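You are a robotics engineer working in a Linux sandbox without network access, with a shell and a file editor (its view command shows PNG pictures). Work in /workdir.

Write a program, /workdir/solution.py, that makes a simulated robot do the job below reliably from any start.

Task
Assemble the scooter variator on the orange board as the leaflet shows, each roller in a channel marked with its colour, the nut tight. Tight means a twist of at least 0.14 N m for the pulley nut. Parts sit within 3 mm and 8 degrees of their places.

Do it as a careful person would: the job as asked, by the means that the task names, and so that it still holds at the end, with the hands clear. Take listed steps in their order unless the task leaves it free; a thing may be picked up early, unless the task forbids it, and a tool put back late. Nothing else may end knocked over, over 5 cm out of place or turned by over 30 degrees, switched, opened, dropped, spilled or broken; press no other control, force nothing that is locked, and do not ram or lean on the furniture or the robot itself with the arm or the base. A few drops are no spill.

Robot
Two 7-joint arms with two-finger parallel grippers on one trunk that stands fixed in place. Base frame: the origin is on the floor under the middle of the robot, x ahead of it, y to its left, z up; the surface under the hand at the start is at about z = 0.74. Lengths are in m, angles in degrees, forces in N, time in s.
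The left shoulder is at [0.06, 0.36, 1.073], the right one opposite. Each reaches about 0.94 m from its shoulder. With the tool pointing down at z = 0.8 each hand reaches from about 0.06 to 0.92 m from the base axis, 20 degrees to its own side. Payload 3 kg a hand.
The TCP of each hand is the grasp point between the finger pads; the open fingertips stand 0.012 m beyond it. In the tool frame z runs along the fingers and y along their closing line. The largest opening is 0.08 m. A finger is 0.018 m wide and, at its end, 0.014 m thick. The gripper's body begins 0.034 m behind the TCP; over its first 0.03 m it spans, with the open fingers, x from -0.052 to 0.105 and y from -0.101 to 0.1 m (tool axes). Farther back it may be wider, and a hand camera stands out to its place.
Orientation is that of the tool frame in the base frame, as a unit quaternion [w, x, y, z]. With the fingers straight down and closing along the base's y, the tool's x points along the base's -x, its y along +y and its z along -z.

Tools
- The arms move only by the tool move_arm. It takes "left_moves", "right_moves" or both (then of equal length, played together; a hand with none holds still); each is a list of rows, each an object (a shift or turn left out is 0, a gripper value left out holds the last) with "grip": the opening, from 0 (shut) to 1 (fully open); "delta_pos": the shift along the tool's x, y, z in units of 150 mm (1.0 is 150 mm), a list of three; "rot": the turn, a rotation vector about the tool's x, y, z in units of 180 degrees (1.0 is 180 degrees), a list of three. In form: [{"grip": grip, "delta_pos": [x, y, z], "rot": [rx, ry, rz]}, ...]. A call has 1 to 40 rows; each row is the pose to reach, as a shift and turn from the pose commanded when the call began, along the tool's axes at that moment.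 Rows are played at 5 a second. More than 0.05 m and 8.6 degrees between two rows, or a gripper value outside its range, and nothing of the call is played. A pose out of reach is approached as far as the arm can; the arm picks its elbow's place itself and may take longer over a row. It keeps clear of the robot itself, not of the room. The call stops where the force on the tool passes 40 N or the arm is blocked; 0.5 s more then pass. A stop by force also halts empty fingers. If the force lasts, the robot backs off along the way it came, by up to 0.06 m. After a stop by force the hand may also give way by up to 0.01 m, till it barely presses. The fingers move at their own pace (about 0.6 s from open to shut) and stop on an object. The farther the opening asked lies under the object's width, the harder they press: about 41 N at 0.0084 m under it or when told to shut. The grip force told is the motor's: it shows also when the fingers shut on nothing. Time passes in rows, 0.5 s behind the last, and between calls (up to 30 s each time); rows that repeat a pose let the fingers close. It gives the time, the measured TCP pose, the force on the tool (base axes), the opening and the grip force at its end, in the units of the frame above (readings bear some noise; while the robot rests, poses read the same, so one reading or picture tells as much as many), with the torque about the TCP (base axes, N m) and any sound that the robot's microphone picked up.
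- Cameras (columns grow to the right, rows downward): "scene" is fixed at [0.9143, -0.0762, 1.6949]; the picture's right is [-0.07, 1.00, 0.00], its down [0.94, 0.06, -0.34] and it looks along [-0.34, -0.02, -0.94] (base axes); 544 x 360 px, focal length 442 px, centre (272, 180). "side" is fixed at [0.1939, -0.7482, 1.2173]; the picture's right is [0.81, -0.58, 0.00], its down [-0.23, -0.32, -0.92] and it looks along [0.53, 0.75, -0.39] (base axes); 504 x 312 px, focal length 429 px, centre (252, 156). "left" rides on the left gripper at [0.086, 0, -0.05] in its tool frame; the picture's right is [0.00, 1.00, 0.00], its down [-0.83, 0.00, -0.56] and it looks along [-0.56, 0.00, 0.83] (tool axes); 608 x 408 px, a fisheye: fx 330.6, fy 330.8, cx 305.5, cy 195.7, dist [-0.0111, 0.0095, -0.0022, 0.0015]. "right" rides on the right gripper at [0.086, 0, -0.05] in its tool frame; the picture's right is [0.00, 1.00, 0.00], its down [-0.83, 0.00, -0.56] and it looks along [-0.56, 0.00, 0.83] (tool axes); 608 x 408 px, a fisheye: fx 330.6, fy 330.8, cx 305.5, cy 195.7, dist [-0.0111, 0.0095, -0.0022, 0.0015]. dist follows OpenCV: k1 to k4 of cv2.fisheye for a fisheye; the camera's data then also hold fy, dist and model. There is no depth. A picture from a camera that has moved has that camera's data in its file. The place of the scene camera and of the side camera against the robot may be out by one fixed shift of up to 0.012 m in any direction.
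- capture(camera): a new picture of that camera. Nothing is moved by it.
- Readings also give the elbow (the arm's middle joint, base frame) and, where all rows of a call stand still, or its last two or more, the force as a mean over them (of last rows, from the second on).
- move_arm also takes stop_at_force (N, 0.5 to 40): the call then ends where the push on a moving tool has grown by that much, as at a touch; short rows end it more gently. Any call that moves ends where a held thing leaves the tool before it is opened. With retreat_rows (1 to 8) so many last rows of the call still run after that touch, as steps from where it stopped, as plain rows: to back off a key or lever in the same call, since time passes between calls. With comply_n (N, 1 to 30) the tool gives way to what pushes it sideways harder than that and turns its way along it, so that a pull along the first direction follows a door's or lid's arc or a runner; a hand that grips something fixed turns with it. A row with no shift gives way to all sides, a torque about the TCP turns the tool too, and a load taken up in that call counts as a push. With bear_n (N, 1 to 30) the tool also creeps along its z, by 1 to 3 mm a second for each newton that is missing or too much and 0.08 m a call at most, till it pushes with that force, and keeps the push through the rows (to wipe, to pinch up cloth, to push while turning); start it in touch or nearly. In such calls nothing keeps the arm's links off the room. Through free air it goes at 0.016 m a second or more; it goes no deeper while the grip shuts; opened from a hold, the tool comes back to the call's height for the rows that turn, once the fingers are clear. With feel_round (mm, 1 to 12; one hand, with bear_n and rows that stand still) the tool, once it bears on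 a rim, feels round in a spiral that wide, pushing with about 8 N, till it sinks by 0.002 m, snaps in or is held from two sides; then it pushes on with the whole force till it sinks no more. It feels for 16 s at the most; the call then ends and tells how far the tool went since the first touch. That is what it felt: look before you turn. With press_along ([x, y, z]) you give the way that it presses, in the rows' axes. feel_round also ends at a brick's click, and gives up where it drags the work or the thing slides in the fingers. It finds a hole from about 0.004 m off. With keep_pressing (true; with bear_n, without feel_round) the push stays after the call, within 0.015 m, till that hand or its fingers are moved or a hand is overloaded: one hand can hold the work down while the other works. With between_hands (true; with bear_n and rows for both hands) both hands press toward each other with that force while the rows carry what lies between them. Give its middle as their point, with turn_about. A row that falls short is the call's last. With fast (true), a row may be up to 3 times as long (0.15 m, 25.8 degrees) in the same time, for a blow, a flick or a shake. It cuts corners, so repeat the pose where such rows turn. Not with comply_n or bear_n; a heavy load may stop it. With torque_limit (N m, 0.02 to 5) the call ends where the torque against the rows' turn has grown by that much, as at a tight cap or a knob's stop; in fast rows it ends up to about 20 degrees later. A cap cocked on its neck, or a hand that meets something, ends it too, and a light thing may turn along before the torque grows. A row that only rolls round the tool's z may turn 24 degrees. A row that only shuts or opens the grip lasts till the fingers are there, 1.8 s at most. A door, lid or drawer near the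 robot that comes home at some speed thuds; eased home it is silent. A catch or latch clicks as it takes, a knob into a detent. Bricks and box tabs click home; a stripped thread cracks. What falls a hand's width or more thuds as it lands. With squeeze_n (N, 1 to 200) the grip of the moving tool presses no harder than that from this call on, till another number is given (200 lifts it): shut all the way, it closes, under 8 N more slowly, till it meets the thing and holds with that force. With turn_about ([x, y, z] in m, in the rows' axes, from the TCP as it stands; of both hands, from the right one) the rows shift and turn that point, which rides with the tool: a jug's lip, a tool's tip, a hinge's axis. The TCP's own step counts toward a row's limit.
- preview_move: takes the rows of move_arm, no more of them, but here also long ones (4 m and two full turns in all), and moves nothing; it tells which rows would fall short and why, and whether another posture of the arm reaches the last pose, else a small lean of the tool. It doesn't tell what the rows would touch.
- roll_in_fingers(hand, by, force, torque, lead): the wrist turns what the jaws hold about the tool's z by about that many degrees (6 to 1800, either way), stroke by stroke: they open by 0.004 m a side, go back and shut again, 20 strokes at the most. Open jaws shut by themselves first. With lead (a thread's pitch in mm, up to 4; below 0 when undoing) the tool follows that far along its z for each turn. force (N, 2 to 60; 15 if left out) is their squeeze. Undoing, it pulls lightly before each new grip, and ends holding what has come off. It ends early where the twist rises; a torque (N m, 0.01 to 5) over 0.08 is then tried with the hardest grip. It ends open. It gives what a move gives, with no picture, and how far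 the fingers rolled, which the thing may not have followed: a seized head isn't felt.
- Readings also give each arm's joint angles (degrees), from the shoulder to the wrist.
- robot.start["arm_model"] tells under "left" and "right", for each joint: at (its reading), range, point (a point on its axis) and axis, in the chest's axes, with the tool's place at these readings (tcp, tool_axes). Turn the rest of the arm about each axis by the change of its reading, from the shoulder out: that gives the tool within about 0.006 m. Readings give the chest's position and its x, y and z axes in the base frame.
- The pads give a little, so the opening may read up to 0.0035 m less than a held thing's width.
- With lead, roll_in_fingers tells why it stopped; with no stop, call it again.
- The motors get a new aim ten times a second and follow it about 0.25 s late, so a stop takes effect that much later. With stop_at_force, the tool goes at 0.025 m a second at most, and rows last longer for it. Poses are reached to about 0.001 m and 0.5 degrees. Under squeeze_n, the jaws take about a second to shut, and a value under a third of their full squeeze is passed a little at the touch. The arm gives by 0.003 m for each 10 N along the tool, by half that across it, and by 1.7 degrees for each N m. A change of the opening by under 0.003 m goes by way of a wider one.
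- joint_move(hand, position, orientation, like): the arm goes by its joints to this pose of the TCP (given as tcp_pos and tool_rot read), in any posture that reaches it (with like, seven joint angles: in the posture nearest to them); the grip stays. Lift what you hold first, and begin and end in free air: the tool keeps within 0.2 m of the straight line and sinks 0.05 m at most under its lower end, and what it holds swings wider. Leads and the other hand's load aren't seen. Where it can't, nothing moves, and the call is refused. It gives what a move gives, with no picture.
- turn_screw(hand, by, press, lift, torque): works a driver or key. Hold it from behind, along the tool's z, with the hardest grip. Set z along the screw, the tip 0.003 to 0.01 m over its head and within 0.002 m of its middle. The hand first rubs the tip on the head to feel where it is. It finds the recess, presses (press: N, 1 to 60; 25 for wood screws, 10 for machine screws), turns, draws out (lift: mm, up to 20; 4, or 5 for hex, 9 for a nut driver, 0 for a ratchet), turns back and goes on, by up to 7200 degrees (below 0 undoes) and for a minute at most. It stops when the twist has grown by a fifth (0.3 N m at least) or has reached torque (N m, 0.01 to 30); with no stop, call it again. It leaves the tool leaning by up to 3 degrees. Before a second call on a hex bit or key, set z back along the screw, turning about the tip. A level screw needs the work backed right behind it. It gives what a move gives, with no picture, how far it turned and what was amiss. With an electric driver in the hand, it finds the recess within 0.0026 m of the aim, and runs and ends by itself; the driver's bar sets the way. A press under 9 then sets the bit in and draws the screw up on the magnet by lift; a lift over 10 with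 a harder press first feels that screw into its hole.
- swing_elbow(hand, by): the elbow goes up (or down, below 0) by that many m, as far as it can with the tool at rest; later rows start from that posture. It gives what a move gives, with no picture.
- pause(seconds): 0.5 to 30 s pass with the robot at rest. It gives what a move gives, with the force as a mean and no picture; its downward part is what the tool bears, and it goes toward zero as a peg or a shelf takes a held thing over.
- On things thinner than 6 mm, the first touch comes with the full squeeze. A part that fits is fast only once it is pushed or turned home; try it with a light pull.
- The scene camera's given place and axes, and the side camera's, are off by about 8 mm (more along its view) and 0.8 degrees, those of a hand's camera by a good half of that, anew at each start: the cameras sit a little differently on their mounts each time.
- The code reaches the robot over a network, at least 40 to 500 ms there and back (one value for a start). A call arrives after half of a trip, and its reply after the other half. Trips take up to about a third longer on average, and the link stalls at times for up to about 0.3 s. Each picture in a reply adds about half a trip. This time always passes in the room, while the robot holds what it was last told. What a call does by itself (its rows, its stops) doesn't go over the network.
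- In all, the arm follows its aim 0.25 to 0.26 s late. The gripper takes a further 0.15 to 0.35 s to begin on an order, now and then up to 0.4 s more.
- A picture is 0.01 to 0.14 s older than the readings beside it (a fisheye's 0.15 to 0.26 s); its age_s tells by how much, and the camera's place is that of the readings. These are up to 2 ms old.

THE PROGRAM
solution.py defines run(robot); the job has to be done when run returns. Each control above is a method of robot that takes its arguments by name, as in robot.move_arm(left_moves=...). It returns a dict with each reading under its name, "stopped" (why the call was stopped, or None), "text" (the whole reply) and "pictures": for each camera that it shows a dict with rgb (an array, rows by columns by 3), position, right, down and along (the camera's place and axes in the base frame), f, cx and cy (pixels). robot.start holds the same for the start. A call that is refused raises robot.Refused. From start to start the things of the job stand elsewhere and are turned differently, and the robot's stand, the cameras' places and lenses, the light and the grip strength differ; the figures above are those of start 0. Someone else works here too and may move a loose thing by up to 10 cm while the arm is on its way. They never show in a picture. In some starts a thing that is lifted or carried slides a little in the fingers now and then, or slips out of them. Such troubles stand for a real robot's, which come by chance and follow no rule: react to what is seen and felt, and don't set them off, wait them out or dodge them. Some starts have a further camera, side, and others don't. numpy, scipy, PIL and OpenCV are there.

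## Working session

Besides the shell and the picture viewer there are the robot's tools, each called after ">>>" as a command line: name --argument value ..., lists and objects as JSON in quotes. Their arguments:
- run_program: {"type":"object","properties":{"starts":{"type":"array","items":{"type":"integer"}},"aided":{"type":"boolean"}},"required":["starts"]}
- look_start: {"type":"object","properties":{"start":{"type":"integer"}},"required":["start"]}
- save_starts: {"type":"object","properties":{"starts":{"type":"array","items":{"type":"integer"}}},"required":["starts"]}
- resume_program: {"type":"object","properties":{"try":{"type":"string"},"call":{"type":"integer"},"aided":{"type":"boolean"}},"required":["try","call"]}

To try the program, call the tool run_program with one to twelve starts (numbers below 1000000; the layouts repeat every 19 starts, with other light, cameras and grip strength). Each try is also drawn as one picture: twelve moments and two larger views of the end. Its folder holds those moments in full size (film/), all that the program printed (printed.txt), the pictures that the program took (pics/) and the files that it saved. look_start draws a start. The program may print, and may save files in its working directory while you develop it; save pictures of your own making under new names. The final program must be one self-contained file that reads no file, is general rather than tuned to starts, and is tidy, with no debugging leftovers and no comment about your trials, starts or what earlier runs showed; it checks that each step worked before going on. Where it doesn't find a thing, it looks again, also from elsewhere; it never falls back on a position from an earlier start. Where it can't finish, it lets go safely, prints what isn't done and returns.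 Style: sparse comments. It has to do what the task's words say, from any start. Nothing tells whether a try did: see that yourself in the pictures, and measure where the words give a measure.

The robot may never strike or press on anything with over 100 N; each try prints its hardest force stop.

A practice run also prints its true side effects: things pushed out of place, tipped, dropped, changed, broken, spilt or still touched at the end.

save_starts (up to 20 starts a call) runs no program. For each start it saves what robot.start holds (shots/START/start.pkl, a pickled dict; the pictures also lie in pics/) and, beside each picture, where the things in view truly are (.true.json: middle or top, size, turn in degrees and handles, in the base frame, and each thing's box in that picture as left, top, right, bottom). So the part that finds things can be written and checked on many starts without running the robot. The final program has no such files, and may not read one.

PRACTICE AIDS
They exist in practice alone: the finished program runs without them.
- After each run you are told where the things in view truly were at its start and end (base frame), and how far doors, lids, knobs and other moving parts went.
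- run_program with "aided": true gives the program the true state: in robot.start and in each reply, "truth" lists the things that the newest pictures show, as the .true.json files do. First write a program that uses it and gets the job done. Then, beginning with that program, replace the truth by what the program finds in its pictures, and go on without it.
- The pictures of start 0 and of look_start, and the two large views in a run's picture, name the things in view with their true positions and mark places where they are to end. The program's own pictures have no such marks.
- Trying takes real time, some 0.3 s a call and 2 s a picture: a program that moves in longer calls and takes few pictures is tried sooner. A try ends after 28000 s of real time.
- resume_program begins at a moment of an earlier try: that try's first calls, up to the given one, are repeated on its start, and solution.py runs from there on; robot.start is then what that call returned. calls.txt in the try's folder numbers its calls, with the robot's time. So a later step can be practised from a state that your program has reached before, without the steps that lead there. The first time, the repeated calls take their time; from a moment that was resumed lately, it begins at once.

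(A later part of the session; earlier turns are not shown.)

```bash
cd /workdir/dev/src; cat 3_room.py 4_arm.py 5_parts.py 6_finding.py
```

```text
# ---------------------------------------------------------------- room

FLOOR_PLAN = Sheet((0.1, -0.8), (1.2, 0.8), 1 * MM)
HAND = Shape([Box((-52, 52), (-101, 101), (-110, -34)), Box((52, 105), (-32, 32), (-100, -34)), Tube(0, 65, -280, -110)])
HAND_CLOUD = np.vstack([solid.cloud(step * MM) for solid, step in zip(HAND.solids, (8, 8, 16))])


@lru_cache(maxsize=None)
def finger_cloud(gap_mm):
    return np.vstack([solid.cloud(2.5 * MM) for solid in fingers(gap_mm * MM).solids])


def cells(points):
    index = np.round((points[..., :2] - FLOOR_PLAN.low) / FLOOR_PLAN.step).astype(np.int32)
    return np.clip(index[..., 0], 0, FLOOR_PLAN.shape[0] - 1), np.clip(index[..., 1], 0, FLOOR_PLAN.shape[1] - 1)


class Terrain:
    """The height of whatever stands on the table."""

    def __init__(self, ground, bodies):
        self.heights = ground.copy()
        for body in bodies:
            points = apply(body.pose, body.shape.cloud)
            np.maximum.at(self.heights, cells(points), points[:, 2].astype(np.float32))
        self.widened = {}

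    def under(self, points, margin):
        """The highest thing within margin (mm) of each point."""
        if margin not in self.widened:
            size = 2 * margin + 1
            outline = cv2.MORPH_ELLIPSE if 1 < margin < 6 else cv2.MORPH_RECT
            self.widened[margin] = cv2.dilate(self.heights, cv2.getStructuringElement(outline, (size, size)))
        return self.widened[margin][cells(points)]

    def room(self, points, margin):
        return (points[:, 2] - self.under(points, margin)).min()

    def clearance(self, tool, gap, margin, load=None):
        """How far the hand, with what it holds, could sink before it met something."""
        rooms = [self.room(apply(tool, finger_cloud(round(gap / MM))), margin),
                 self.room(apply(tool, HAND_CLOUD), margin + 5) - 4 * MM]
        if load is not None:
            rooms.append(self.room(apply(tool @ load.pose, load.shape.sparse_cloud), margin + 1))
        return min(rooms)

    def shades(self, place, eye):
        """Whether something stands between the place and the eye."""
        ray = place + unit(eye - place) * np.arange(0.015, np.linalg.norm(eye - place), 0.002)[:, None]
        return self.room(ray, 3) < 0


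# ---------------------------------------------------------------- arms

DOWN = np.diag([-1.0, 1.0, -1.0])
OPEN = 0.08
LONGEST_STRETCH = 0.708
WIDEST_TWIST = 140


class Trouble(Exception):
    """A step didn't go as planned, and may be tried again."""


def attitude(yaw, tilt=0):
    """The fingers point down; a positive tilt raises the camera's side of the hand."""
    return turn(Z, yaw) @ DOWN @ turn(Y, tilt)


def lean(poses):
    return np.degrees(np.arccos(np.clip(-poses[..., 2, 2], -1, 1)))


def from_quaternion(q):
    w, v = q[0], np.array(q[1:], float)
    return rotation(unit(v) * 2 * np.arctan2(np.linalg.norm(v), w))


def steps_between(a, b, length, degrees=8):
    spin = rotation_vector(b[:3, :3] @ a[:3, :3].T)
    n = max(1, int(np.ceil(max(distance(a, b) / length, np.degrees(np.linalg.norm(spin)) / degrees) - 1e-6)))
    return [frame(rotation(spin * s) @ a[:3, :3], a[:3, 3] + (b - a)[:3, 3] * s) for s in np.arange(1, n + 1) / n]


class Arm:
    def __init__(self, robot, side):
        self.robot, self.side = robot, side
        self.sign = 1 if side == "left" else -1
        self.reading = robot.start
        first_joint = np.array(robot.start["arm_model"][side]["point"][0])
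        self.shoulder = robot.start["chest position"] + first_joint @ np.array(robot.start["chest axes"])
        self.rest = frame(DOWN, (0.44, self.sign * 0.48, 1.07))
        self.mount = NOMINAL_MOUNT.copy()
        self.calibrated = False
        self.aim = self.pose
        self.load = None

    @property
    def pose(self):
        return frame(from_quaternion(self.reading[self.side + "_tool_rot"]), self.reading[self.side + "_tcp_pos"])

    @property
    def gap(self):
        return self.reading[self.side + "_finger_gap"]

    @property
    def cramped(self):
        """Whether the elbow has wandered far from its place over the arm."""
        return abs(self.reading[self.side + "_joint angles"][2]) > 35

    def straighten(self):
        try:
            self.reading = self.robot.joint_move(hand=self.side, position=self.rest[:3, 3].tolist(),
                                                 orientation=[0, 0, 1, 0], like=[-17, -25, 0, 145, 0, 60, 0])
        except self.robot.Refused:
            self.reading = self.robot.swing_elbow(hand=self.side, by=0.3)
        self.aim = self.pose

    def heading(self, places):
        return np.degrees(np.arctan2(places[..., 1] - self.shoulder[1], places[..., 0] - self.shoulder[0]))

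    def twist(self, poses):
        """How far the wrist is turned from the middle of its range."""
        yaw = np.degrees(np.arctan2(-poses[..., 1, 0] - poses[..., 0, 1], poses[..., 1, 1] - poses[..., 0, 0]))
        return (yaw - self.heading(poses[..., :3, 3]) + 45 * self.sign + 180) % 360 - 180

    def twisted(self, place, twist, axis=-Z):
        return frame(swing(-Z, axis) @ attitude(self.heading(place) + twist - 45 * self.sign), place)

    def strain(self, poses):
        """A cost for each pose that grows toward the arm's limits, and is infinite beyond them."""
        axis = poses[..., :3, 2]
        offset = poses[..., :3, 3] - 0.207 * axis - self.shoulder
        along = (offset * axis).sum(-1)
        across = np.linalg.norm(offset - along[..., None] * axis, axis=-1)
        stretch = np.hypot(across - 0.088, along)
        twist = np.abs(self.twist(poses))
        cost = (lean(poses) / 25) ** 2 + np.maximum(stretch - 0.67, 0) / 0.02 + np.maximum(twist - 110, 0) / 30
        return np.where((stretch > LONGEST_STRETCH) | (stretch < 0.25) | (twist > WIDEST_TWIST), np.inf, cost)

    def sweep(self, start, end):
        """Poses from start to end, turning the way that the wrist can go."""
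        twists = self.twist(np.array([start, end]))
        n = int(max(distance(start, end) / 0.03, abs(twists[1] - twists[0]) / 7, angle(start[:3, 2], end[:3, 2]) / 7)) + 1
        between = [start + (end - start) * s for s in np.arange(n + 1) / n]
        return [self.twisted(T[:3, 3], twist, T[:3, 2]) for T, twist in zip(between, np.linspace(*twists, n + 1))]

    def rows(self, poses):
        local = [inverse(self.aim) @ pose for pose in poses]
        return [{"delta_pos": (T[:3, 3] / 0.15).tolist(), "rot": (rotation_vector(T[:3, :3]) / np.pi).tolist()}
                for T in local]

    def follow(self, poses, step=0.045, gap=None, settle=0, **options):
        """Goes through the poses, and returns why it was stopped, if it was."""
        path = [p for a, b in zip([self.aim] + poses, poses) for p in steps_between(a, b, step)]
        path += path[-1:] * settle
        while path:
            count = next((k for k, p in enumerate(path[:40]) if np.trace(p[:3, :3].T @ self.aim[:3, :3]) < -0.9), 40)
            batch, path = path[:count], path[count:]
            rows = self.rows(batch)
            if gap is not None:
                rows = [dict(row, grip=float(np.clip(gap / OPEN, 0, 1))) for row in rows]
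            try:
                self.reading = self.robot.move_arm(**{self.side + "_moves": rows}, **options)
            except self.robot.Refused as refusal:
                raise Trouble(f"the {self.side} arm refused a move: {refusal}")
            stopped = self.reading["stopped"]
            strayed = distance(batch[-1], self.pose) > 5 * MM or np.trace(batch[-1][:3, :3].T @ self.pose[:3, :3]) < 2.999
            self.aim = self.pose if stopped or strayed else batch[-1]
            if stopped or strayed and not options:
                return stopped or "out of reach"
        return None

    def go(self, poses, **options):
        stopped = self.follow(poses, **options)
        if stopped:
            raise Trouble(f"the {self.side} arm was stopped: {stopped}")

    def slide(self, by, **options):
        return self.follow([shifted(self.aim, by)], **options)

    def align(self, target, within):
        """Creeps onto the target, till the error along each of its axes is within so many mm."""
        for gain in (1, 0.7, 0.6, 0.6, 0.5, 0.5, 0.5, 0.5):
            here = self.pose
            shift = (target - here)[:3, 3]
            spin = rotation_vector(target[:3, :3] @ here[:3, :3].T)
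            if (np.abs(shift @ target[:3, :3]) < np.array(within) * MM).all() and np.linalg.norm(spin) < 0.006:
                break
            self.go([frame(rotation(spin * gain) @ self.aim[:3, :3], self.aim[:3, 3] + shift * gain)])

    def force(self):
        self.reading = self.robot.pause(seconds=0.5)
        return np.array(self.reading[self.side + "_contact_force"])

    def grip(self, gap, **options):
        self.follow([self.aim], gap=gap, settle=2, **options)

    def look(self):
        self.reading = self.robot.pause(seconds=0.5)
        picture = self.robot.capture(camera=self.side)["pictures"][self.side]
        return View(picture, self.pose, self.gap, self.mount)


# ---------------------------------------------------------------- parts

FINGERTIP = 12 * MM
ALL_ROUND = range(0, 360, 15)
FLIP = turn(X, 180)


class Hold:
    """A family of grips: the lines along which the fingers close, the points that they close on,
    and how far (mm) the fingertips may reach past those points, best first."""

    def __init__(self, lines, width, depths, seats=True, points=((0, 0, 0),), sideways=(0,), cost=0.0):
        self.lines, self.width, self.depths, self.seats = lines, width * MM, depths, seats
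        self.points, self.sideways, self.cost = np.array(points) * MM, sideways, cost

    def grips(self, shape):
        for closing in self.lines:
            toward = -Z if abs(closing[2]) < 0.5 else unit(np.cross(closing, Y))
            base = np.c_[np.cross(closing, toward), closing, toward]
            for tilt, point, (rank, depth), side in product(range(0, 360, 10), self.points, enumerate(self.depths), self.sideways):
                R = base @ turn(Y, tilt)
                tool = frame(R, point - R @ (side * MM, 0, FINGERTIP - depth * MM))
                x, y, z = apply(inverse(tool), shape.sparse_cloud).T
                width = 2 * np.abs(y[(np.abs(x) < 10 * MM) & (z < FINGERTIP + MM)]).max()
                if width < self.width + 7 * MM and z.min() > -28 * MM:
                    yield tool, width, self.cost + 0.3 * rank + abs(side) / 5, self.seats


def across(yaws):
    return [turn(Z, yaw) @ X for yaw in yaws]


class Kind:
    """A sort of part. It rests on one of its faces, given by their normals; a round part also on its side."""

    def __init__(self, name, shape, yaws, holds, faces, wanted, drop, flips=True, steepest=35, within=(0.5, 0.5, 1.2)):
        self.name, self.shape, self.holds, self.drop, self.steepest = name, shape, holds, drop * MM, steepest
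        self.faces, self.wanted, self.within = np.array(faces), np.array(wanted), within
        self.round = yaws is ALL_ROUND
        turns = [turn(Z, yaw) for yaw in (range(0, 360, 5) if self.round else yaws)]
        self.symmetries = np.array([frame(R @ F) for R in turns for F in ([EYE, FLIP] if flips else [EYE])])

    @cached_property
    def grips(self):
        """Tool poses in the part's frame, with the width held, a cost, and whether the grip serves to seat it."""
        return [np.array(column) for column in zip(*(grip for hold in self.holds for grip in hold.grips(self.shape)))]

    def like(self, pose, model):
        """The same pose, described as nearly like the model as the part's symmetry allows."""
        options = pose @ self.symmetries
        return options[np.einsum("nij,ij->n", options[:, :3, :3], model[:3, :3]).argmax()]

    def tidy(self, pose):
        """Describes a round part that lies on its side with its x level."""
        axis = pose[:3, 2]
        if not self.round or abs(axis[2]) > 0.9:
            return pose
        x = unit(np.cross(Z, axis))
        return frame(np.c_[x, np.cross(axis, x), axis], pose[:3, 3])


ENDS = [Z, -Z]
RIM = across(range(0, 360, 5))
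ROLLER_HOLDS = [Hold(ENDS, 18, (-6,)), Hold(ENDS, 18, (3, -2, -6), seats=False, sideways=(0, -7, 7)),
                Hold(across(ALL_ROUND), 23, (5, 7, 3.5), seats=False, sideways=(0, -5, 5))]
YELLOW_ROLLER, BLUE_ROLLER = (Kind(f"{colour} roller", ROLLER, ALL_ROUND, ROLLER_HOLDS, ENDS + RIM, RIM, drop=9.2, within=(1, 0.3, 1.2))
                              for colour in ("yellow", "blue"))
DRIVE_SLEEVE = Kind("drive sleeve", SLEEVE, ALL_ROUND,
                    [Hold(across(ALL_ROUND), 24, (5, 8), points=[(0, 0, 16), (0, 0, -16)]),
                     Hold(across(ALL_ROUND), 24, (5, 8), seats=False), Hold(ENDS, 44, (5, 8, 3), seats=False)],
                    ENDS + RIM, ENDS + RIM, drop=48, steepest=65)
SLIDE_GUIDE = Kind("slide guide", GUIDE, [0],
                   [Hold([Y, -Y], 14.4, (4.5, 3, 1.5), sideways=(0, -4, 4, -7, 7)),
                    Hold([X, -X] + ENDS, 14.4, (4.5, 3, 1.5), seats=False, sideways=(0, -4, 4, -7, 7)),
                    Hold(across([a + b for a in range(0, 360, 90) for b in (-30, -15, 15, 30)]), 14.4, (4.5, 2.5),
                         seats=False, sideways=(0, -4, 4), cost=2)],
                   ENDS + across(range(0, 360, 90)), ENDS, drop=3, steepest=25, within=(0.8, 0.3, 1.2))
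RAMP_PLATE = Kind("ramp plate", PLATE, THIRDS, [Hold(across(ALL_ROUND), 29.4, (3.5, 2, 0.5), points=[(0, 0, 8)])],
                  [-Z], [-Z], drop=5, flips=False)
THICK_WASHER = Kind("washer", WASHER, ALL_ROUND, [Hold(across(ALL_ROUND), 28.8, (4, 2.5, 0.7))], ENDS, ENDS, drop=9)
PULLEY_NUT = Kind("nut", NUT, range(0, 360, 60),
                  [Hold(across(SIXTHS), 19, (3.5, 2)), Hold(ENDS, 10.8, (4, 2), seats=False),
                   Hold(across(SIXTHS), 19, (3.5, 2), seats=False, sideways=(-4, 4))],
                  ENDS + across(SIXTHS), ENDS, drop=2, steepest=1)


class Part(Body):
    def __init__(self, kind, pose):
        super().__init__(kind.shape, pose)
        self.kind = kind


class Seat:
    """Where a part belongs, in the pulley's frame."""

    def __init__(self, kind, pose):
        self.kind, self.pose, self.filled = kind, pose, False


def on_pulley(yaw, radius, height, R=EYE):
    return frame(turn(Z, yaw)) @ frame(R, (radius * MM, 0, height * MM))


def make_seats(yellow_yaw):
    """The seats, grouped in the order of the leaflet's steps."""
    lying = turn(X, 90)
    rollers = [[Seat(kind, on_pulley(first + yaw, 31.3, 61.5, lying)) for yaw in THIRDS]
               for kind, first in ((YELLOW_ROLLER, yellow_yaw), (BLUE_ROLLER, -yellow_yaw))]
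    return rollers + [[Seat(DRIVE_SLEEVE, on_pulley(0, 0, 51))],
                      [Seat(SLIDE_GUIDE, on_pulley(yaw, 51.6, 79)) for yaw in THIRDS],
                      [Seat(RAMP_PLATE, on_pulley(0, 0, 73.3))],
                      [Seat(THICK_WASHER, on_pulley(0, 0, 87.8))],
                      [Seat(PULLEY_NUT, on_pulley(0, 0, 94.7))]]


# ---------------------------------------------------------------- finding

SURE = 0.45


@lru_cache(maxsize=None)
def orientations(kind, tilted):
    """The ways in which a part can lie flat, or if tilted, all its ways to lie."""
    step = min(np.degrees(3 * MM / kind.shape.radius), 15) * (1.5 if tilted else 1)
    faces = kind.faces
    if tilted:
        slopes = np.arange(step, 20 if kind is RAMP_PLATE else 180, step)
        faces = [turn(Z, yaw) @ turn(X, slope) @ -Z
                 for slope in slopes for yaw in np.arange(0, 360, step / np.sin(np.radians(slope)))]
    kept, alike = [], kind.symmetries[:, :3, :3]
    known = np.zeros((0, 9))
    for face, yaw in product(faces, np.arange(0, 360, step)):
        R = turn(Z, yaw) @ (FLIP if face[2] > 0.999 else swing(face, -Z))
        if not kept or (known @ R.ravel()).max() < 1 + 2 * np.cos(np.radians(0.7 * step)):
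            kept.append(R)
            known = np.vstack([known, (R @ alike).reshape(-1, 9)])
    return [frame(R, (0, 0, -(kind.shape.sparse_cloud @ R[2]).min())) for R in kept]


def identify(kind, place, views, others, guess=None, reach=9 * MM):
    """The best fit of a part of that kind near the place."""
    best = refine(kind.shape, guess, views, others) if guess is not None else Fit(np.eye(4))
    for tilted in (False, True):
        if best.quality > 0.65:
            break
        poses = [shifted(pose, (*place[:2], TABLE)) for pose in orientations(kind, tilted)]
        shifts = level_shifts(reach, 1.5 * MM, np.array([0, 4, 8, 12, 21]) * MM)
        fit = best_fit(kind.shape, scan(kind.shape, poses, shifts, views, others), views, others)
        best = max(best, fit, key=lambda fit: fit.evidence)
    return best
```

```bash
cd /workdir/dev/src; cat 7_plans.py 8_job.py; cd ..; cat build.sh hook.py run1.py lib.py t5.py
```

```text
# ---------------------------------------------------------------- planning

SLACK = 6 * MM
APPROACHES = ((14 * MM, 4, 0.0), (9 * MM, 2, 0.8), (4.5 * MM, 1, 2.5))


class Plan:
    """A grip on a part, and a goal for it: a pose at a seat, or without a seat, a pose on the table."""

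    def __init__(self, cost, arm, part, grip, width, opening, goal, seat=None):
        self.cost, self.arm, self.part, self.grip = cost, arm, part, grip
        self.width, self.opening, self.goal, self.seat = width, opening, goal, seat


def pickups(arm, part, terrain, seating):
    """The grips that the arm can reach without touching anything, with their costs, the plainest first."""
    grips, widths, costs, seats = part.kind.grips
    tools = part.pose @ grips
    costs = costs + arm.strain(tools) + 4 * np.abs(tools[:, 2, 1])
    if distance(arm.aim, part.pose) < 0.09:
        costs += np.minimum(np.linalg.norm(tools[:, :3, :3] - arm.aim[:3, :3], axis=(1, 2)) * 3, 1.5)
    costs[(lean(tools) > 58) | (np.abs(tools[:, 2, 1]) > 0.6) | (seating & ~seats)] = np.inf
    for k in np.argsort(costs)[:np.isfinite(costs).sum()]:
        if terrain.clearance(tools[k], widths[k] + APPROACHES[-1][0], 1) > 0.6 * MM:
            extra, penalty = next((extra, penalty) for extra, margin, penalty in APPROACHES
                                  if terrain.clearance(tools[k], widths[k] + extra, margin) > 0.6 * MM)
            yield costs[k], penalty, grips[k], widths[k], widths[k] + extra


def release_height(tool, width, terrain):
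    """How far over the tool's pose the fingers have room to open."""
    return max(0, 0.5 * MM - min(terrain.clearance(tool, gap, 1) for gap in (width, width + SLACK)))


def delivery(arm, kind, grip, width, pulley, seats, terrain):
    """The best way to a seat with that grip: its cost, the part's pose in the seat, and the seat."""
    best = np.inf, None, None
    for seat in seats:
        goals = seat.pose @ kind.symmetries
        tools = pulley @ goals @ grip
        costs = arm.strain(tools) + np.abs(arm.twist(tools)) / 300
        costs[lean(goals @ grip) > kind.steepest] = np.inf
        for k in np.argsort(costs):
            if costs[k] >= best[0]:
                break
            lift = release_height(tools[k], width, terrain)
            if lift < kind.drop - 0.7 * MM and costs[k] + lift / 0.006 < best[0]:
                best = costs[k] + lift / 0.006, goals[k], seat
    return best


def seating_plan(arm, part, terrain, pulley, seats):
    best, known = None, {}
    for cost, penalty, grip, width, opening in pickups(arm, part, terrain, seating=True):
        if best and cost >= best.cost - min(found[0] for found in known.values()) + 1:
            break
        key = np.round(np.append(grip[2], np.hypot(*grip[:2, 3])) if part.kind.round else grip, 4) + 0.0
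        if key.tobytes() not in known:
            known[key.tobytes()] = delivery(arm, part.kind, grip, width, pulley, seats, terrain)
        more, goal, seat = known[key.tobytes()]
        if seat and (not best or cost + penalty + more < best.cost):
            best = Plan(cost + penalty + more, arm, part, grip, width, opening, goal, seat)
    return best


def free_spot(terrain, near):
    """A level place with room for the hand all round, in easy reach of both arms."""
    spots = grid(span(0.42, 0.66, 0.02), span(-0.3, 0.3, 0.02), [0])
    spots[:, 2] = terrain.under(spots, 1)
    level = terrain.under(spots, 30) - np.min([terrain.under(spots + by, 1) for by in level_shifts(0.03, 0.03)], 0) < MM
    crowded = sum(terrain.under(spots, reach) > spots[:, 2] + height for reach, height in ((60, 0.002), (100, 0.03), (135, 0.03)))
    return spots[np.argmin(np.linalg.norm(spots - near, axis=1) + crowded + 10 * ~level)]


def set_down(arm, kind, grip, width, spot, terrain):
    """The best way to put a part down with that grip: its cost, and the part's pose at the release."""
    tools = np.array([frame(arm.twisted(spot, twist)[:3, :3] @ turn(Y, tilt), spot)
                      for twist in range(-90, 91, 45) for tilt in range(-30, 56, 5)])
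    goals = tools @ inverse(grip)
    below = -goals[:, 2, :3]
    askew, unwanted = (np.degrees(np.arccos(np.clip((below @ faces.T).max(1), -1, 1))) for faces in (kind.faces, kind.wanted))
    costs = arm.strain(tools) / 2 + askew / 10 + 8 * (unwanted > askew + 1)
    costs[askew > (8 if kind.round or kind is RAMP_PLATE else 30)] = np.inf
    for k in np.argsort(costs)[:np.isfinite(costs).sum()]:
        goal = frame(goals[k, :3, :3], spot)
        goal = shifted(goal, (spot[2] + 0.5 * MM - apply(goal, kind.shape.sparse_cloud)[:, 2].min()) * Z)
        lift = release_height(goal @ grip, width, terrain)
        if lift < 2 * MM:
            return costs[k], shifted(goal, lift * Z)
    return np.inf, None


def staging_plan(arm, part, terrain):
    """For a part that no grip would take to its seat: a way to a free spot, the right way up if it can be."""
    best, spot = None, free_spot(terrain, part.place)
    for cost, penalty, grip, width, opening in islice(pickups(arm, part, terrain, seating=False), 400):
        if best and cost >= best.cost:
            break
        more, goal = set_down(arm, part.kind, grip, width, spot, terrain)
        if goal is not None and (not best or cost + penalty + more < best.cost):
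            best = Plan(cost + penalty + more, arm, part, grip, width, opening, goal)
    return best


def route(arm, target, gap, terrain):
    """A way to the target that rises no higher than it must."""
    poses = arm.sweep(arm.aim, target)
    heights = np.array([pose[2, 3] + max(0, 0.012 - terrain.clearance(pose, gap, 12, arm.load)) for pose in poses])
    heights[1:] = np.maximum(heights[1:], heights[:-1])
    heights[:-1] = np.maximum(heights[1:], heights[:-1])
    heights = np.minimum(np.maximum.accumulate(heights), np.maximum.accumulate(heights[::-1])[::-1])
    return [shifted(pose, (z - pose[2, 3]) * Z) for pose, z in zip(poses, heights)] + [target]


def viewpoint(arm, place, terrain, earlier=(), reach=0.17, near=None):
    """A tool pose from which the camera sees the place, from another side than the earlier eyes did."""
    off_axis = -18 if arm.load is not None and arm.load.kind is RAMP_PLATE else 0
    sight = arm.mount[:3, :3] @ turn(X, -off_axis) @ Z
    tools = np.array([shifted(T, -T[:3, :3] @ (arm.mount[:3, 3] + sight * reach * farther))
                      for twist, tilt, farther in product(range(-135, 136, 15), (-25, -12, 0, 15, 30), (1, 1.3, 1.7))
                      for T in [arm.twisted(place, twist) @ frame(turn(Y, tilt))]])
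    eyes = (tools @ arm.mount)[:, :3, 3]
    costs = arm.strain(tools) + np.linalg.norm(eyes - place, axis=1) / reach * 3
    costs += np.abs(arm.twist(tools) - arm.twist(arm.aim if near is None else near)) / 90
    for eye in earlier:
        costs += np.maximum(40 - np.degrees(np.arccos(np.clip(unit(eyes - place) @ unit(eye - place), -1, 1))), 0) / 6
    for k in np.argsort(costs)[:np.isfinite(costs).sum()]:
        if terrain.clearance(tools[k], OPEN, 12, arm.load) > 0.012 and not terrain.shades(place + 8 * MM * Z, eyes[k]):
            return tools[k]
    raise Trouble("there is no clear view of the place")


# ---------------------------------------------------------------- the job

TIGHT = 0.22
ATTEMPTS = 8


class Job:
    def __init__(self, robot):
        self.robot = robot
        self.arms = [Arm(robot, side) for side in ("left", "right")]
        self.ground = np.full(FLOOR_PLAN.shape, TABLE, np.float32)
        self.pulley = self.board = None
        self.loose, self.steps = [], []

    # ---- what is where

    def bodies(self, without=None):
        seated = [Part(seat.kind, self.pulley @ seat.pose) for step in self.steps for seat in step if seat.filled]
        fixed = [Body(shape, pose) for shape, pose in ((PULLEY, self.pulley), (BOARD, self.board)) if pose is not None]
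        return fixed + seated + [part for part in self.loose if part is not without]

    def terrain(self, without=None):
        ground = self.ground.copy()
        if self.board is not None:
            rows, columns = cells(apply(self.board, np.c_[BOARD_CORNERS, np.zeros(4)] * MM))
            outline = cv2.fillConvexPoly(np.zeros_like(ground), np.c_[columns, rows].astype(np.int32), BOARD_TOP)
            ground = np.maximum(ground, outline)
        return Terrain(ground, self.bodies(without))

    def refit_pulley(self, arm, views):
        """Corrects the pulley's pose by these views, and tells whether they showed it well."""
        others = [body for body in self.bodies() if body.shape is not PULLEY]
        if arm.load is not None:
            others.append(Body(arm.load.shape, views[-1].tool @ arm.load.pose))
        fit = refine(PULLEY, self.pulley, views, others, spread=np.array([2 * MM] * 3 + [0.01, 0.01, 0.02]))
        if fit.quality < 0.5 or fit.count < 80:
            return False
        self.pulley = fit.pose
        return True

    # ---- moving about

    def park(self, arm):
        arm.follow(route(arm, arm.rest, arm.gap, self.terrain()))
        if arm.cramped:
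            arm.straighten()

    def travel(self, arm, target, gap=None):
        for other in self.arms:
            if other is not arm and distance(other.pose, other.rest) > 0.02:
                self.park(other)
        arm.go(route(arm, target, max(arm.gap, gap or 0), self.terrain()), gap=gap)

    def glance(self, arm, place, earlier=(), **options):
        self.travel(arm, viewpoint(arm, place, self.terrain(), earlier, **options))
        return arm.look()

    # ---- taking a part

    def plan(self, parts, seats, arms):
        """The best plan that takes one of the parts to a seat, or failing that, to a free spot."""
        terrains = [(part, self.terrain(without=part)) for part in parts]
        plans = [seating_plan(arm, part, terrain, self.pulley, seats) for part, terrain in terrains for arm in arms if seats]
        if not any(plans):
            plans = [staging_plan(arm, part, terrain) for part, terrain in terrains for arm in arms]
        return min(filter(None, plans), key=lambda plan: plan.cost + distance(plan.arm.pose, plan.part.pose), default=None)

    def choose(self, seats):
        """A plan for the next part of this step, or for a neighbour that is in its way."""
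        parts = [part for part in self.loose if part.kind is seats[0].kind]
        plan = self.plan(parts, seats, self.arms)
        neighbours = [(distance(part.pose, other.pose) - other.shape.radius, k)
                      for part in parts for k, other in enumerate(self.loose) if other not in parts]
        for apart, k in sorted(neighbours):
            if not plan and apart < 0.11:
                plan = self.plan([self.loose[k]], [], self.arms)
        if not plan:
            raise Trouble(f"there is no room to grip the {seats[0].kind.name}")
        return plan

    def refit(self, part, views):
        fit = identify(part.kind, part.place, views, self.bodies(without=part), part.pose)
        if fit.quality < SURE:
            self.loose.remove(part)
            raise Trouble(f"the {part.kind.name} isn't where it was")
        part.pose = part.kind.tidy(part.kind.like(fit.pose, part.pose))

    def take(self, plan, seats):
        arm, part = plan.arm, plan.part
        if arm.cramped:
            self.park(arm)
        hover = shifted(part.pose @ plan.grip, 0.05 * Z)
        views = [self.glance(arm, part.place, [(hover @ arm.mount)[:3, 3]], near=hover)]
        for _ in range(3):
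            expected = part.pose @ plan.grip
            self.travel(arm, shifted(expected, 0.045 * Z), plan.opening)
            views.append(arm.look())
            self.refit(part, views)
            plan = self.plan([part], seats if part.kind is seats[0].kind else [], [arm])
            if not plan:
                raise Trouble(f"there is no room to grip the {part.kind.name}")
            tool = part.pose @ plan.grip
            if distance(tool, expected) < 0.015 and np.trace(tool[:3, :3].T @ expected[:3, :3]) > 2.9:
                break
        else:
            raise Trouble(f"the {part.kind.name} can't be made out")
        top = apply(part.pose, part.shape.sparse_cloud)[:, 2].max()
        above = shifted(tool, (top + 3 * MM - apply(tool, finger_cloud(round(plan.opening / MM)))[:, 2].min()) * Z)
        arm.go([shifted(tool, 0.045 * Z), above], gap=plan.opening)
        arm.align(above, within=(1, np.clip((plan.opening - plan.width) / MM / 8, 0.4, 1), 1.5))
        stopped = arm.slide((tool - arm.pose)[2, 3] * Z, step=3 * MM, stop_at_force=5)
        if stopped and distance(arm.pose, tool) > 2.5 * MM:
            raise Trouble(f"the fingers met something beside the {part.kind.name}")
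        if not stopped:
            arm.align(tool, within=(0.9, 1, 0.8))
        arm.grip(0)
        if abs(arm.gap - plan.width) > 6 * MM:
            raise Trouble(f"the fingers missed the {part.kind.name}")
        arm.load = Part(part.kind, squared(inverse(arm.pose) @ part.pose, inverse(plan.grip)))
        self.loose.remove(part)
        arm.go([shifted(arm.aim, 0.02 * Z)], step=0.01)
        return plan

    # ---- putting it in place

    def check_load(self, arm, view):
        load = arm.load
        fit = refine(load.shape, view.tool @ load.pose, [view], self.bodies(), axes=view.tool[:3, :3],
                     spread=np.array([0.2 * MM, 0.03 * MM, 1 * MM, 0.002, 0.02, 0.002]))
        if fit.quality < SURE:
            return print(f"the {load.kind.name} has slid in the fingers")
        load.pose = inverse(view.tool) @ fit.pose

    def put(self, plan):
        arm, kind = plan.arm, plan.seat.kind

        def tool_at(height, outward=0.0, aside=0.0):
            """The tool's pose with the part so far over its seat, outward of it, and to the side, round the shaft."""
            goal = shifted(plan.goal, height * Z + outward * unit(plan.goal[:3, 3] * (1, 1, 0)))
            return self.pulley @ frame(turn(Z, np.degrees(aside / 0.045))) @ goal @ inverse(arm.load.pose)

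        terrain = self.terrain()
        release = release_height(tool_at(0), arm.gap, terrain)
        entry = next(h for h in np.arange(release + 3 * MM, 0.2, MM / 2)
                     if terrain.room(apply(tool_at(h) @ arm.load.pose, kind.shape.sparse_cloud), 3) > 2 * MM)
        inward = -1.5 * MM * (kind is SLIDE_GUIDE)
        self.travel(arm, tool_at(entry + 12 * MM))
        for aside in np.array([0, 0, 0.7, -0.7, 1.4, -1.4]) * MM:
            view = arm.look()
            self.check_load(arm, view)
            if not self.refit_pulley(arm, [view]):
                raise Trouble("the pulley isn't where it was")
            up = self.pulley[:3, 2]
            arm.align(tool_at(entry, inward, aside), within=kind.within)
            if kind is PULLEY_NUT:
                return self.screw_on(arm)
            stages = [(3.5 * MM, inward), (3.5 * MM, 0.3 * MM)] if inward else []
            path = [tool_at(*stage, aside) for stage in stages + [(release - MM, 0.3 * MM * bool(inward))]]
            bias = (arm.aim - tool_at(entry, inward, aside))[:3, 3]
            arm.follow([shifted(pose, bias - up * (bias @ up)) for pose in path], step=2.5 * MM, stop_at_force=6)
            height = (arm.pose - tool_at(0))[:3, 3] @ up
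            log(f"  entry {entry*1000:.1f} release {release*1000:.1f} height {height*1000:.1f} F {arm.force()} tool err {(inverse(path[-1])@arm.pose)[:3,3]*1000}")
            if height < kind.drop:
                break
            arm.go([tool_at(entry + 12 * MM)], step=0.01)
        else:
            raise Trouble(f"the {kind.name} jams over its seat")
        self.let_go(arm, up)
        view = arm.look()
        fit = refine(kind.shape, self.pulley @ plan.seat.pose, [view], self.bodies())
        plan.seat.filled = True

    def screw_on(self, arm):
        up = self.pulley[:3, 2]
        arm.slide(-0.012 * up, step=2 * MM, stop_at_force=4)
        for _ in range(6):
            arm.reading = self.robot.roll_in_fingers(hand=arm.side, by=1800, lead=1.5, torque=TIGHT)
            arm.aim = arm.pose
            if arm.reading["stopped"]:
                break
        self.let_go(arm, up)
        arm.look()
        self.steps[-1][0].filled = True

    def let_go(self, arm, up=Z):
        arm.load = None
        arm.grip(arm.gap + SLACK + 1.5 * MM)
        arm.go([shifted(arm.aim, 0.015 * up)], step=0.008)
        arm.go([shifted(arm.aim, 0.035 * up)], gap=0.06)

    def stage(self, plan):
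        arm, load = plan.arm, plan.arm.load
        tool = plan.goal @ plan.grip
        self.travel(arm, shifted(tool, 0.02 * Z))
        arm.align(shifted(tool, 0.008 * Z), within=1)
        arm.slide(-0.008 * Z, step=2 * MM, stop_at_force=4)
        self.loose.append(Part(load.kind, arm.pose @ load.pose))
        self.let_go(arm)

    def fill(self, step):
        for _ in range(ATTEMPTS):
            seats = [seat for seat in step if not seat.filled]
            if not seats:
                return
            plan = self.take(self.choose(seats), seats)
            if plan.seat:
                self.put(plan)
            else:
                self.stage(plan)


def squared(held, planned):
    """A part's pose in the tool's frame, once the closing fingers have centred it and turned it square."""
    closing = planned[1, :3]
    R = swing(held[:3, :3] @ closing, Y) @ held[:3, :3]
    return frame(R, (held[0, 3], planned[1, 3], held[2, 3]))
#!/bin/bash
# usage: build.sh [extra dev files]
cd /workdir && cat dev/src/*.py > solution.py
for f in "$@"; do cat "dev/$f" >> solution.py; done
python3 -m py_compile solution.py && rm -rf __pycache__ && wc -l solution.py


# ================= DEV
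import pickle, time, json, traceback
KINDS={'yellow roller':YELLOW_ROLLER,'blue roller':BLUE_ROLLER,'drive sleeve':DRIVE_SLEEVE,'slide guide':SLIDE_GUIDE,'ramp plate':RAMP_PLATE,'thick washer':THICK_WASHER,'pulley nut':PULLEY_NUT}
np.set_printoptions(precision=2,suppress=True,linewidth=170)
cv2.setNumThreads(1)
LOG=[]; VIEWS=[]
LOGF=open('log.txt','w')
def log(*a): print(*a,file=LOGF,flush=True)
def pp(T): return f"{np.round(T[:3,3]*1000,1)} r{np.round(np.degrees(rotation_vector(T[:3,:3])),1)}"
class Spy:
    def __init__(s,r): s._r=r; s.start=r.start; s.Refused=r.Refused; s.n=0; s.truth=None
    def __getattr__(s,k):
        f=getattr(s._r,k)
        def g(**kw):
            r=f(**kw); s.n+=1
            if 'truth' in r: s.truth=r['truth']
            h='left' if 'left_moves' in kw or kw.get('hand')=='left' else 'right'
            if k in('roll_in_fingers',): log(f'  #{s.n}',k,kw,[l for l in r['text'].split('\n') if not any(w in l for w in('joint','elbow','chest','tool_rot',('right' if h=='left' else 'left')+'_'))],r['stopped'],[q for q in r if not q.startswith(('left_','right_'))])
            elif r.get('stopped') or 'bear_n' in kw or k=='joint_move': log(f'  #{s.n} {k} t={r.get("time")} stopped={str(r["stopped"])[:60]} F={r.get(h+"_contact_force")} gap={r.get(h+"_finger_gap")}')
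            if 'out of reach' in r.get('text','') and k!='preview_move': log('  REACH',[l for l in r['text'].split('\n') if 'reach' in l],r[h+'_joint angles'])
            return r
        return g
_look=Arm.look
def look(s):
    v=_look(s); VIEWS.append(dict(rgb=v.rgb,f=v.focal,c=v.centre,dist=v.dist,tool=v.tool,gap=s.gap,side=s.side,mount=v.mount.copy(),truth=s.robot.truth)); v.n=len(VIEWS)-1; return v
Arm.look=look
_refine=refine
def refine(shape,start,views,*a,**k):
    f=_refine(shape,start,views,*a,**k)
    import sys
    c=sys._getframe(1).f_code.co_name
    if c in('check_load','refit_pulley','put'): log(f'  {c} v{views[-1].n} q={f.quality:.2f} n={f.count} d={pp(inverse(start)@f.pose)}')
    return f
_identify=identify
def identify(kind,place,views,others,guess=None,**k):
    f=_identify(kind,place,views,others,guess,**k)
    if guess is not None: log(f'  identify {kind.name} v{views[-1].n} q={f.quality:.2f} n={f.count} at {f.pose[:3,3]*1000} d={pp(inverse(guess)@kind.like(f.pose,guess))}')
    return f
_take=Job.take
def take(s,part,seats):
    log(f'TAKE {part.part.kind.name} #{s.robot.n} t={s.arms[0].reading["time"]},{s.arms[1].reading["time"]}')
    p=_take(s,part,seats); a=p.arm
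    log(f'  {a.side} cost {p.cost:.1f} width {p.width*1000:.1f} open {p.opening*1000:.1f} gap {a.gap*1000:.1f} lean {lean(a.pose):.0f} seat={p.seat is not None} goal {p.goal[:3,3]*1000} load {a.load.pose[:3,3]*1000}')
    return p
Job.take=take
_align=Arm.align
def align(s,T,**k):
    n=s.robot.n; _align(s,T,**k); log(f"  align {s.robot.n-n} err {(inverse(T)@s.pose)[:3,3]*1000}")
Arm.align=align
def part_of(t):
    k=KINDS[t['name']]; c=np.array(t['centre']); R=turn(Z,t['yaw']+(30 if k is RAMP_PLATE else 0))
    if k is RAMP_PLATE: c[2]-=.0065
    if t['tilt']>45: R=R@turn(X,90)
    return Part(k,k.tidy(frame(R,c)))
def run(robot):
    robot=Spy(robot); job=Job(robot); T=robot.start['truth']
    try:
        for t in T:
            if t['name'] in KINDS:
                job.loose.append(part_of(t))
            if t['name']=='variator pulley': job.pulley=frame(turn(Z,t['yaw']+270),np.array(t['centre'])-.052*Z)
            if t['name']=='thick washer': job.board=frame(EYE,(t['centre'][0]+.085,t['centre'][1]+.19,BOARD_TOP))
        job.ground[int((job.board[0,3]+.17-.1)*1000):]=0.80
        job.ground[int((job.board[0,3]+.21-.1)*1000):]=1.0
        log(len(job.loose),'parts')
        for arm in job.arms:
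            C=apply(job.pulley,.064*Z); vs=[]
            for tw,tilt in ((-120,20),(-45,-22),(45,25),(120,-10)):
                P=arm.twisted(C,tw)@frame(turn(Y,tilt)); P=shifted(P,-P[:3,:3]@(arm.mount[:3,3]+arm.mount[:3,2]*.21))
                while not np.isfinite(arm.strain(P)) or job.terrain().clearance(P,.08,12)<.012: P=shifted(P,unit(arm.shoulder-P[:3,3])*.01)
                job.travel(arm,P,0); vs.append(arm.look())
            fs=[find_pulley([v],area=nearby(C,.1)) for v in vs]
            ps=[min((f.pose@frame(turn(Z,a)) for a in THIRDS),key=lambda p:angle(p[:3,0],job.pulley[:3,0])) for f in fs]
            arm.mount[:],job.pulley,e=calibrate(arm.mount,vs,ps); log(arm.side,[round(f.quality,2) for f in fs],e,pp(job.pulley))
        job.steps=make_seats(-30)
        for step in job.steps:
            for k in range(3):
                try: job.fill(step); break
                except Trouble as e:
                    log('TROUBLE',e)
                    if 'where it was' not in str(e) or 'pulley' in str(e): raise
                    kind=step[0].kind; job.loose=[p for p in job.loose if p.kind is not kind]
                    for t in robot.capture(camera='scene')['truth']+robot.start['truth'][:0]:
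                        if KINDS.get(t['name']) is kind and t['centre'][2]<.79: job.loose.append(part_of(t))
    except Exception:
        log(traceback.format_exc()[-500:])
    pickle.dump(VIEWS,open('views.pkl','wb'))
    log(('.'*99+'\n')*1)
import glob,pickle,sys,time
sys.path.insert(0,'/workdir/dev')
for f in sorted(glob.glob('/workdir/dev/src/*.py')): exec(compile(open(f).read(),f,'exec'),globals())
from mont import mont
np.set_printoptions(precision=2,suppress=True,linewidth=170)
cv2.setNumThreads(1)
def qR(q):
    w,x,y,z=np.array(q)/np.linalg.norm(q)
    return np.array([[1-2*(y*y+z*z),2*(x*y-w*z),2*(x*z+w*y)],[2*(x*y+w*z),1-2*(x*x+z*z),2*(y*z-w*x)],[2*(x*z-w*y),2*(y*z+w*x),1-2*(x*x+y*y)]])
def load(run):
    o=pickle.load(open(f'/workdir/runs/{run}/out.pkl','rb')); M={h:NOMINAL_MOUNT.copy() for h in('left','right')}; V=[]
    for e in o:
        n,h,r,p=e[:4]
        v=View(p,frame(qR(r[h+'_tool_rot']),r[h+'_tcp_pos']),r[h+'_finger_gap'],M[h]); v.name=n; v.hand=h; v.truth=e[4] if len(e)>4 else r.get('truth'); V.append(v)
    return V,M
def overlay(view,bodies,scale=2,box=None,others=()):
    im=cv2.resize(view.rgb,None,fx=scale,fy=scale,interpolation=cv2.INTER_CUBIC)
    for b in bodies:
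        e=visible_edges(b.shape,b.pose,view,others)
        if len(e):
            for u in view.project(e[:,:3]): cv2.circle(im,tuple(np.round((u+.5)*scale-.5).astype(int).tolist()),1,(0,255,0),-1)
    if box:
        c=(view.project(bodies[0].place)*scale).astype(int); b=box*scale; im=cv2.copyMakeBorder(im,2*b,2*b,2*b,2*b,cv2.BORDER_CONSTANT); c=np.clip(c,-b,view.size*scale+b)+2*b
        im=im[c[1]-b:c[1]+b,c[0]-b:c[0]+b]
    return np.ascontiguousarray(im[::-1,::-1])
def yawof(T): return np.degrees(np.arctan2(T[1,0],T[0,0]))
def views(run):
    V=[]
    for i,d in enumerate(pickle.load(open(f'/workdir/runs/{run}/views.pkl','rb'))):
        v=View(dict(rgb=d['rgb'],f=d['f'][0],fy=d['f'][1],cx=d['c'][0],cy=d['c'][1],dist=d['dist']),d['tool'],d['gap'],d['mount']); v.n=i; v.hand=d['side']; v.truth=d['truth']; V.append(v)
    return V
def show(V,cols=3,scale=1.0,out='a'): mont([np.ascontiguousarray(v.rgb[::-1,::-1]) if isinstance(v,View) else v for v in V],f'/workdir/pics/{out}.png',cols,scale)
from lib import *
import json
KINDS={'yellow roller':YELLOW_ROLLER,'blue roller':BLUE_ROLLER,'drive sleeve':DRIVE_SLEEVE,'slide guide':SLIDE_GUIDE,'ramp plate':RAMP_PLATE,'thick washer':THICK_WASHER,'pulley nut':PULLEY_NUT}
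class R: pass
def things(st):
    out=[]
    for c in ('scene','left','right','side'):
        try: T=json.load(open(f'/workdir/shots/{st}/pics/000_{c}.true.json'))['things']
        except FileNotFoundError: continue
        for t in T:
            if not any(t['name']==o['name'] and t['centre']==o['centre'] for o in out): out.append(t)
    return out
if __name__=='__main__':
  for st in (7,9,10,12,16,17,11,15):
    print(st,[(t['name'][-6:],t['centre'],t['yaw'],t['tilt']) for t in things(st) if t['name'] in KINDS and t['tilt'] not in (0,) and 'roller' not in t['name']])
```

```bash
cd /workdir; cat dev/run2.py dev/mont.py; tail -60 runs/014_start1/log.txt; ls runs/014_start1 runs/014_start1/film | head -40; sed -n 350,385p runs/014_start1/calls.txt | cut -c1-160
```

```text
def run(robot):
    r=robot.start
    robot.start=dict(r,arm_model=pickle.load(open('/workdir/shots/1/start.pkl','rb'))['arm_model'])
    L,R=Arm(robot,'left'),Arm(robot,'right')
    def J(a,n): print(n,a.side,a.reading['time'],a.reading[a.side+'_joint angles'],a.reading[a.side+'_elbow'],a.pose[:3,3],a.reading['stopped'])
    L.go([shifted(L.aim,np.array([-.1,.1,.15]))]); J(L,'up')
    L.reading=robot.swing_elbow(hand='left',by=0.4); J(L,'swing')
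    for a in (L,R):
        try:
            a.reading=robot.joint_move(hand=a.side,position=[0.56,a.sign*.36,1.08],orientation=[0,0,1,0],like=[0,0,0,118,0,64,0]); J(a,'jm'); a.aim=a.pose
        except robot.Refused as e: print('refused',e)
    a=L
    for p,tw in (((.4,.46,1.06),45),((.72,.1,.9),0),((.72,.1,.9),120),((.5,.1,.82),-100),((.72,-.05,.9),50),((.45,.3,.82),-100),((.72,-.05,.9),-50),((.4,.46,1.06),45),((.72,.1,.9),0)):
        a.go(a.sweep(a.aim,a.twisted(np.array(p),tw))); J(a,'go')
    a.reading=robot.swing_elbow(hand='left',by=0.4); J(L,'swing')
import sys,glob
from PIL import Image, ImageDraw
def mont(fs,out,cols=3,scale=1.0,crop=None,rot=0):
    ims=[Image.open(f).convert('RGB') if isinstance(f,str) else Image.fromarray(f) for f in fs]
    if crop: ims=[i.crop(crop) for i in ims]
    if rot: ims=[i.rotate(rot) for i in ims]
    ims=[i.resize((int(i.width*scale),int(i.height*scale)),Image.BICUBIC) for i in ims]
    w=max(i.width for i in ims);h=max(i.height for i in ims)
    W=Image.new('RGB',(w*cols,h*((len(ims)+cols-1)//cols)))
    for k,i in enumerate(ims):
        ImageDraw.Draw(i).text((3,3),fs[k].split('/')[-1] if isinstance(fs[k],str) else str(k),fill=(0,255,0))
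        W.paste(i,(w*(k%cols),h*(k//cols)))
    W.save(out)
if __name__=='__main__':
    mont(sys.argv[4:],sys.argv[1],int(sys.argv[2]),float(sys.argv[3]))
  put v47 q=0.82 n=52 d=[-0.5 -0.3  1.2] r[1.7 1.2 0.7]
TAKE slide guide #305 t=422.0,568.3
  identify slide guide v49 q=0.73 n=147 at [659.87 283.1  748.64] d=[-0.   0.2  1.6] r[ 1.1  0.2 -1. ]
  align 2 err [ 0.19 -0.34  0.74]
  align 2 err [ 0.26  0.3  -0.54]
  left cost 1.2 width 14.4 open 28.4 gap 14.3 lean 11 seat=True goal [-25.8   44.69  79.  ] load [-0.33  0.    8.15]
  check_load v50 q=0.46 n=54 d=[ 0.  -0.   0.3] r[-0.  -0.2  0. ]
  refit_pulley v50 q=0.71 n=329 d=[ 0.3 -0.   1. ] r[0.2 0.1 0.1]
  align 3 err [0.43 0.05 0.97]
  entry 20.0 release 0.0 height 0.7 F [-1.   0.3  3.2] tool err [-0.43 -0.18 -1.61]
  put v51 q=0.85 n=66 d=[ 0.2 -0.1  0.2] r[0.4 0.3 0.5]
TAKE ramp plate #333 t=616.3,574.2
  identify ramp plate v53 q=0.74 n=389 at [ 740.81 -226.67  761.05] d=[-0.4  0.   0.5] r[ 0.3  0.1 -0. ]
  align 1 err [-0.14  0.26  0.08]
  align 1 err [-0.31  0.35  0.05]
  right cost 0.1 width 29.4 open 43.4 gap 29.9 lean 0 seat=True goal [ 0.   0.  73.3] load [ 0.27  0.   16.55]
  check_load v54 q=0.63 n=163 d=[ 0.1 -0.1  0.2] r[-0.2 -0.  -0. ]
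  refit_pulley v54 q=0.74 n=156 d=[-0.2 -0.4 -1.3] r[-0.3 -0.1  0. ]
  align 5 err [0.01 0.23 0.56]
  #355 move_arm t=656.8 stopped=stopped in row 5 (right hand): the force on the tool changed F=[0.0, 0.9, -3.1] gap=0.0299
  entry 33.0 release 0.0 height 28.7 F [-0.9  0.9 -3.1] tool err [  0.48  -0.47 -29.34]
  check_load v55 q=0.66 n=163 d=[ 0.  -0.1  0.1] r[-0.2 -0.  -0. ]
  refit_pulley v55 q=0.73 n=156 d=[-0.1 -0.  -0.4] r[-0.1 -0.1  0. ]
  align 1 err [0.1  0.28 0.6 ]
  #361 move_arm t=665.3 stopped=stopped in row 9 (right hand): the force on the tool changed F=[-0.7, 0.6, -2.3] gap=0.0299
  entry 33.0 release 0.0 height 15.0 F [-0.4 -1.7 -2.5] tool err [ -0.21  -0.47 -16.3 ]
  check_load v56 q=0.68 n=163 d=[ 0. -0.  0.] r[ 0.1  0.1 -0. ]
  refit_pulley v56 q=0.73 n=156 d=[-0.1  0.1  0.3] r[ 0.1  0.  -0. ]
  align 4 err [-0.41  0.42 -0.59]
  #370 move_arm t=677.8 stopped=stopped in row 11 (right hand): the force on the tool change F=[0.3, 0.1, -1.9] gap=0.0299
  entry 33.0 release 0.0 height 14.4 F [-0.7 -0.9 -1.4] tool err [  0.09  -0.2  -15.39]
  check_load v57 q=0.67 n=163 d=[ 0. -0.  0.] r[-0.  0.  0.]
  refit_pulley v57 q=0.75 n=156 d=[-0.1 -0.1  0.3] r[-0.  0.  0.]
  align 4 err [-0.33 -0.43 -0.13]
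  #379 move_arm t=690.3 stopped=stopped in row 11 (right hand): the force on the tool change F=[0.1, 0.1, -1.6] gap=0.0299
  entry 33.0 release 0.0 height 14.0 F [ 1. -2. -2.] tool err [  0.3    0.42 -15.33]
  check_load v58 q=0.69 n=163 d=[-0.  0. -0.] r[-0.  0.  0.]
  refit_pulley v58 q=0.74 n=154 d=[-0.   0.  -0.5] r[ 0.1  0.1 -0. ]
  align 1 err [ 0.08  0.33 -0.46]
  #385 move_arm t=699.6 stopped=stopped in row 10 (right hand): the force on the tool change F=[0.1, 0.1, -2.2] gap=0.0299
  entry 33.0 release 0.0 height 14.5 F [ 0.4 -0.9 -3.7] tool err [  0.04  -0.62 -15.56]
  check_load v59 q=0.69 n=162 d=[ 0. -0.  0.] r[-0.1 -0.   0. ]
  refit_pulley v59 q=0.75 n=156 d=[-0.1 -0.3  0.3] r[-0.1  0.   0.1]
  align 2 err [ 0.07 -0.4  -0.49]
  #392 move_arm t=709.9 stopped=stopped in row 11 (right hand): the force on the tool change F=[0.2, 0.3, -2.7] gap=0.0299
  entry 33.0 release 0.0 height 14.2 F [-0.8 -0.1 -2.5] tool err [ -0.69  -0.19 -15.18]
TROUBLE the ramp plate jams over its seat
Traceback (most recent call last):
  File "solution.py", line 1356, in run
    try: job.fill(step); break
         ~~~~~~~~^^^^^^
  File "solution.py", line 1267, in fill
    self.put(plan)
    ~~~~~~~~^^^^^^
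  File "solution.py", line 1227, in put
    raise Trouble(f"the {kind.name} jams over its seat")
<run_path>.Trouble: the ramp plate jams over its seat

...................................................................................................

runs/014_start1:
calls.txt
film
film.png
log.txt
pics
printed.txt
solution.py
views.pkl

runs/014_start1/film:
00_0s.png
01_33s.png
02_80s.png
03_104s.png
04_131s.png
05_166s.png
06_231s.png
07_292s.png
08_365s.png
09_460s.png
10_630s.png
11_713s.png
350 650.7 s move_arm
351 651.8 s move_arm
352 652.8 s move_arm
353 653.9 s move_arm
354 655.0 s move_arm
355 656.8 s move_arm
356 658.1 s pause
357 659.5 s move_arm
358 660.8 s pause
359 661.2 s capture
360 662.6 s move_arm
361 665.3 s move_arm
362 666.7 s pause
363 668.3 s move_arm
364 669.7 s pause
365 670.0 s capture
366 671.5 s move_arm
367 672.5 s move_arm
368 673.6 s move_arm
369 674.7 s move_arm
370 677.8 s move_arm
371 679.1 s pause
372 680.8 s move_arm
373 682.2 s pause
374 682.6 s capture
375 684.1 s move_arm
376 685.1 s move_arm
377 686.2 s move_arm
378 687.2 s move_arm
379 690.3 s move_arm
380 691.8 s pause
381 693.5 s move_arm
382 694.9 s pause
383 695.2 s capture
384 696.6 s move_arm
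385 699.6 s move_arm
```

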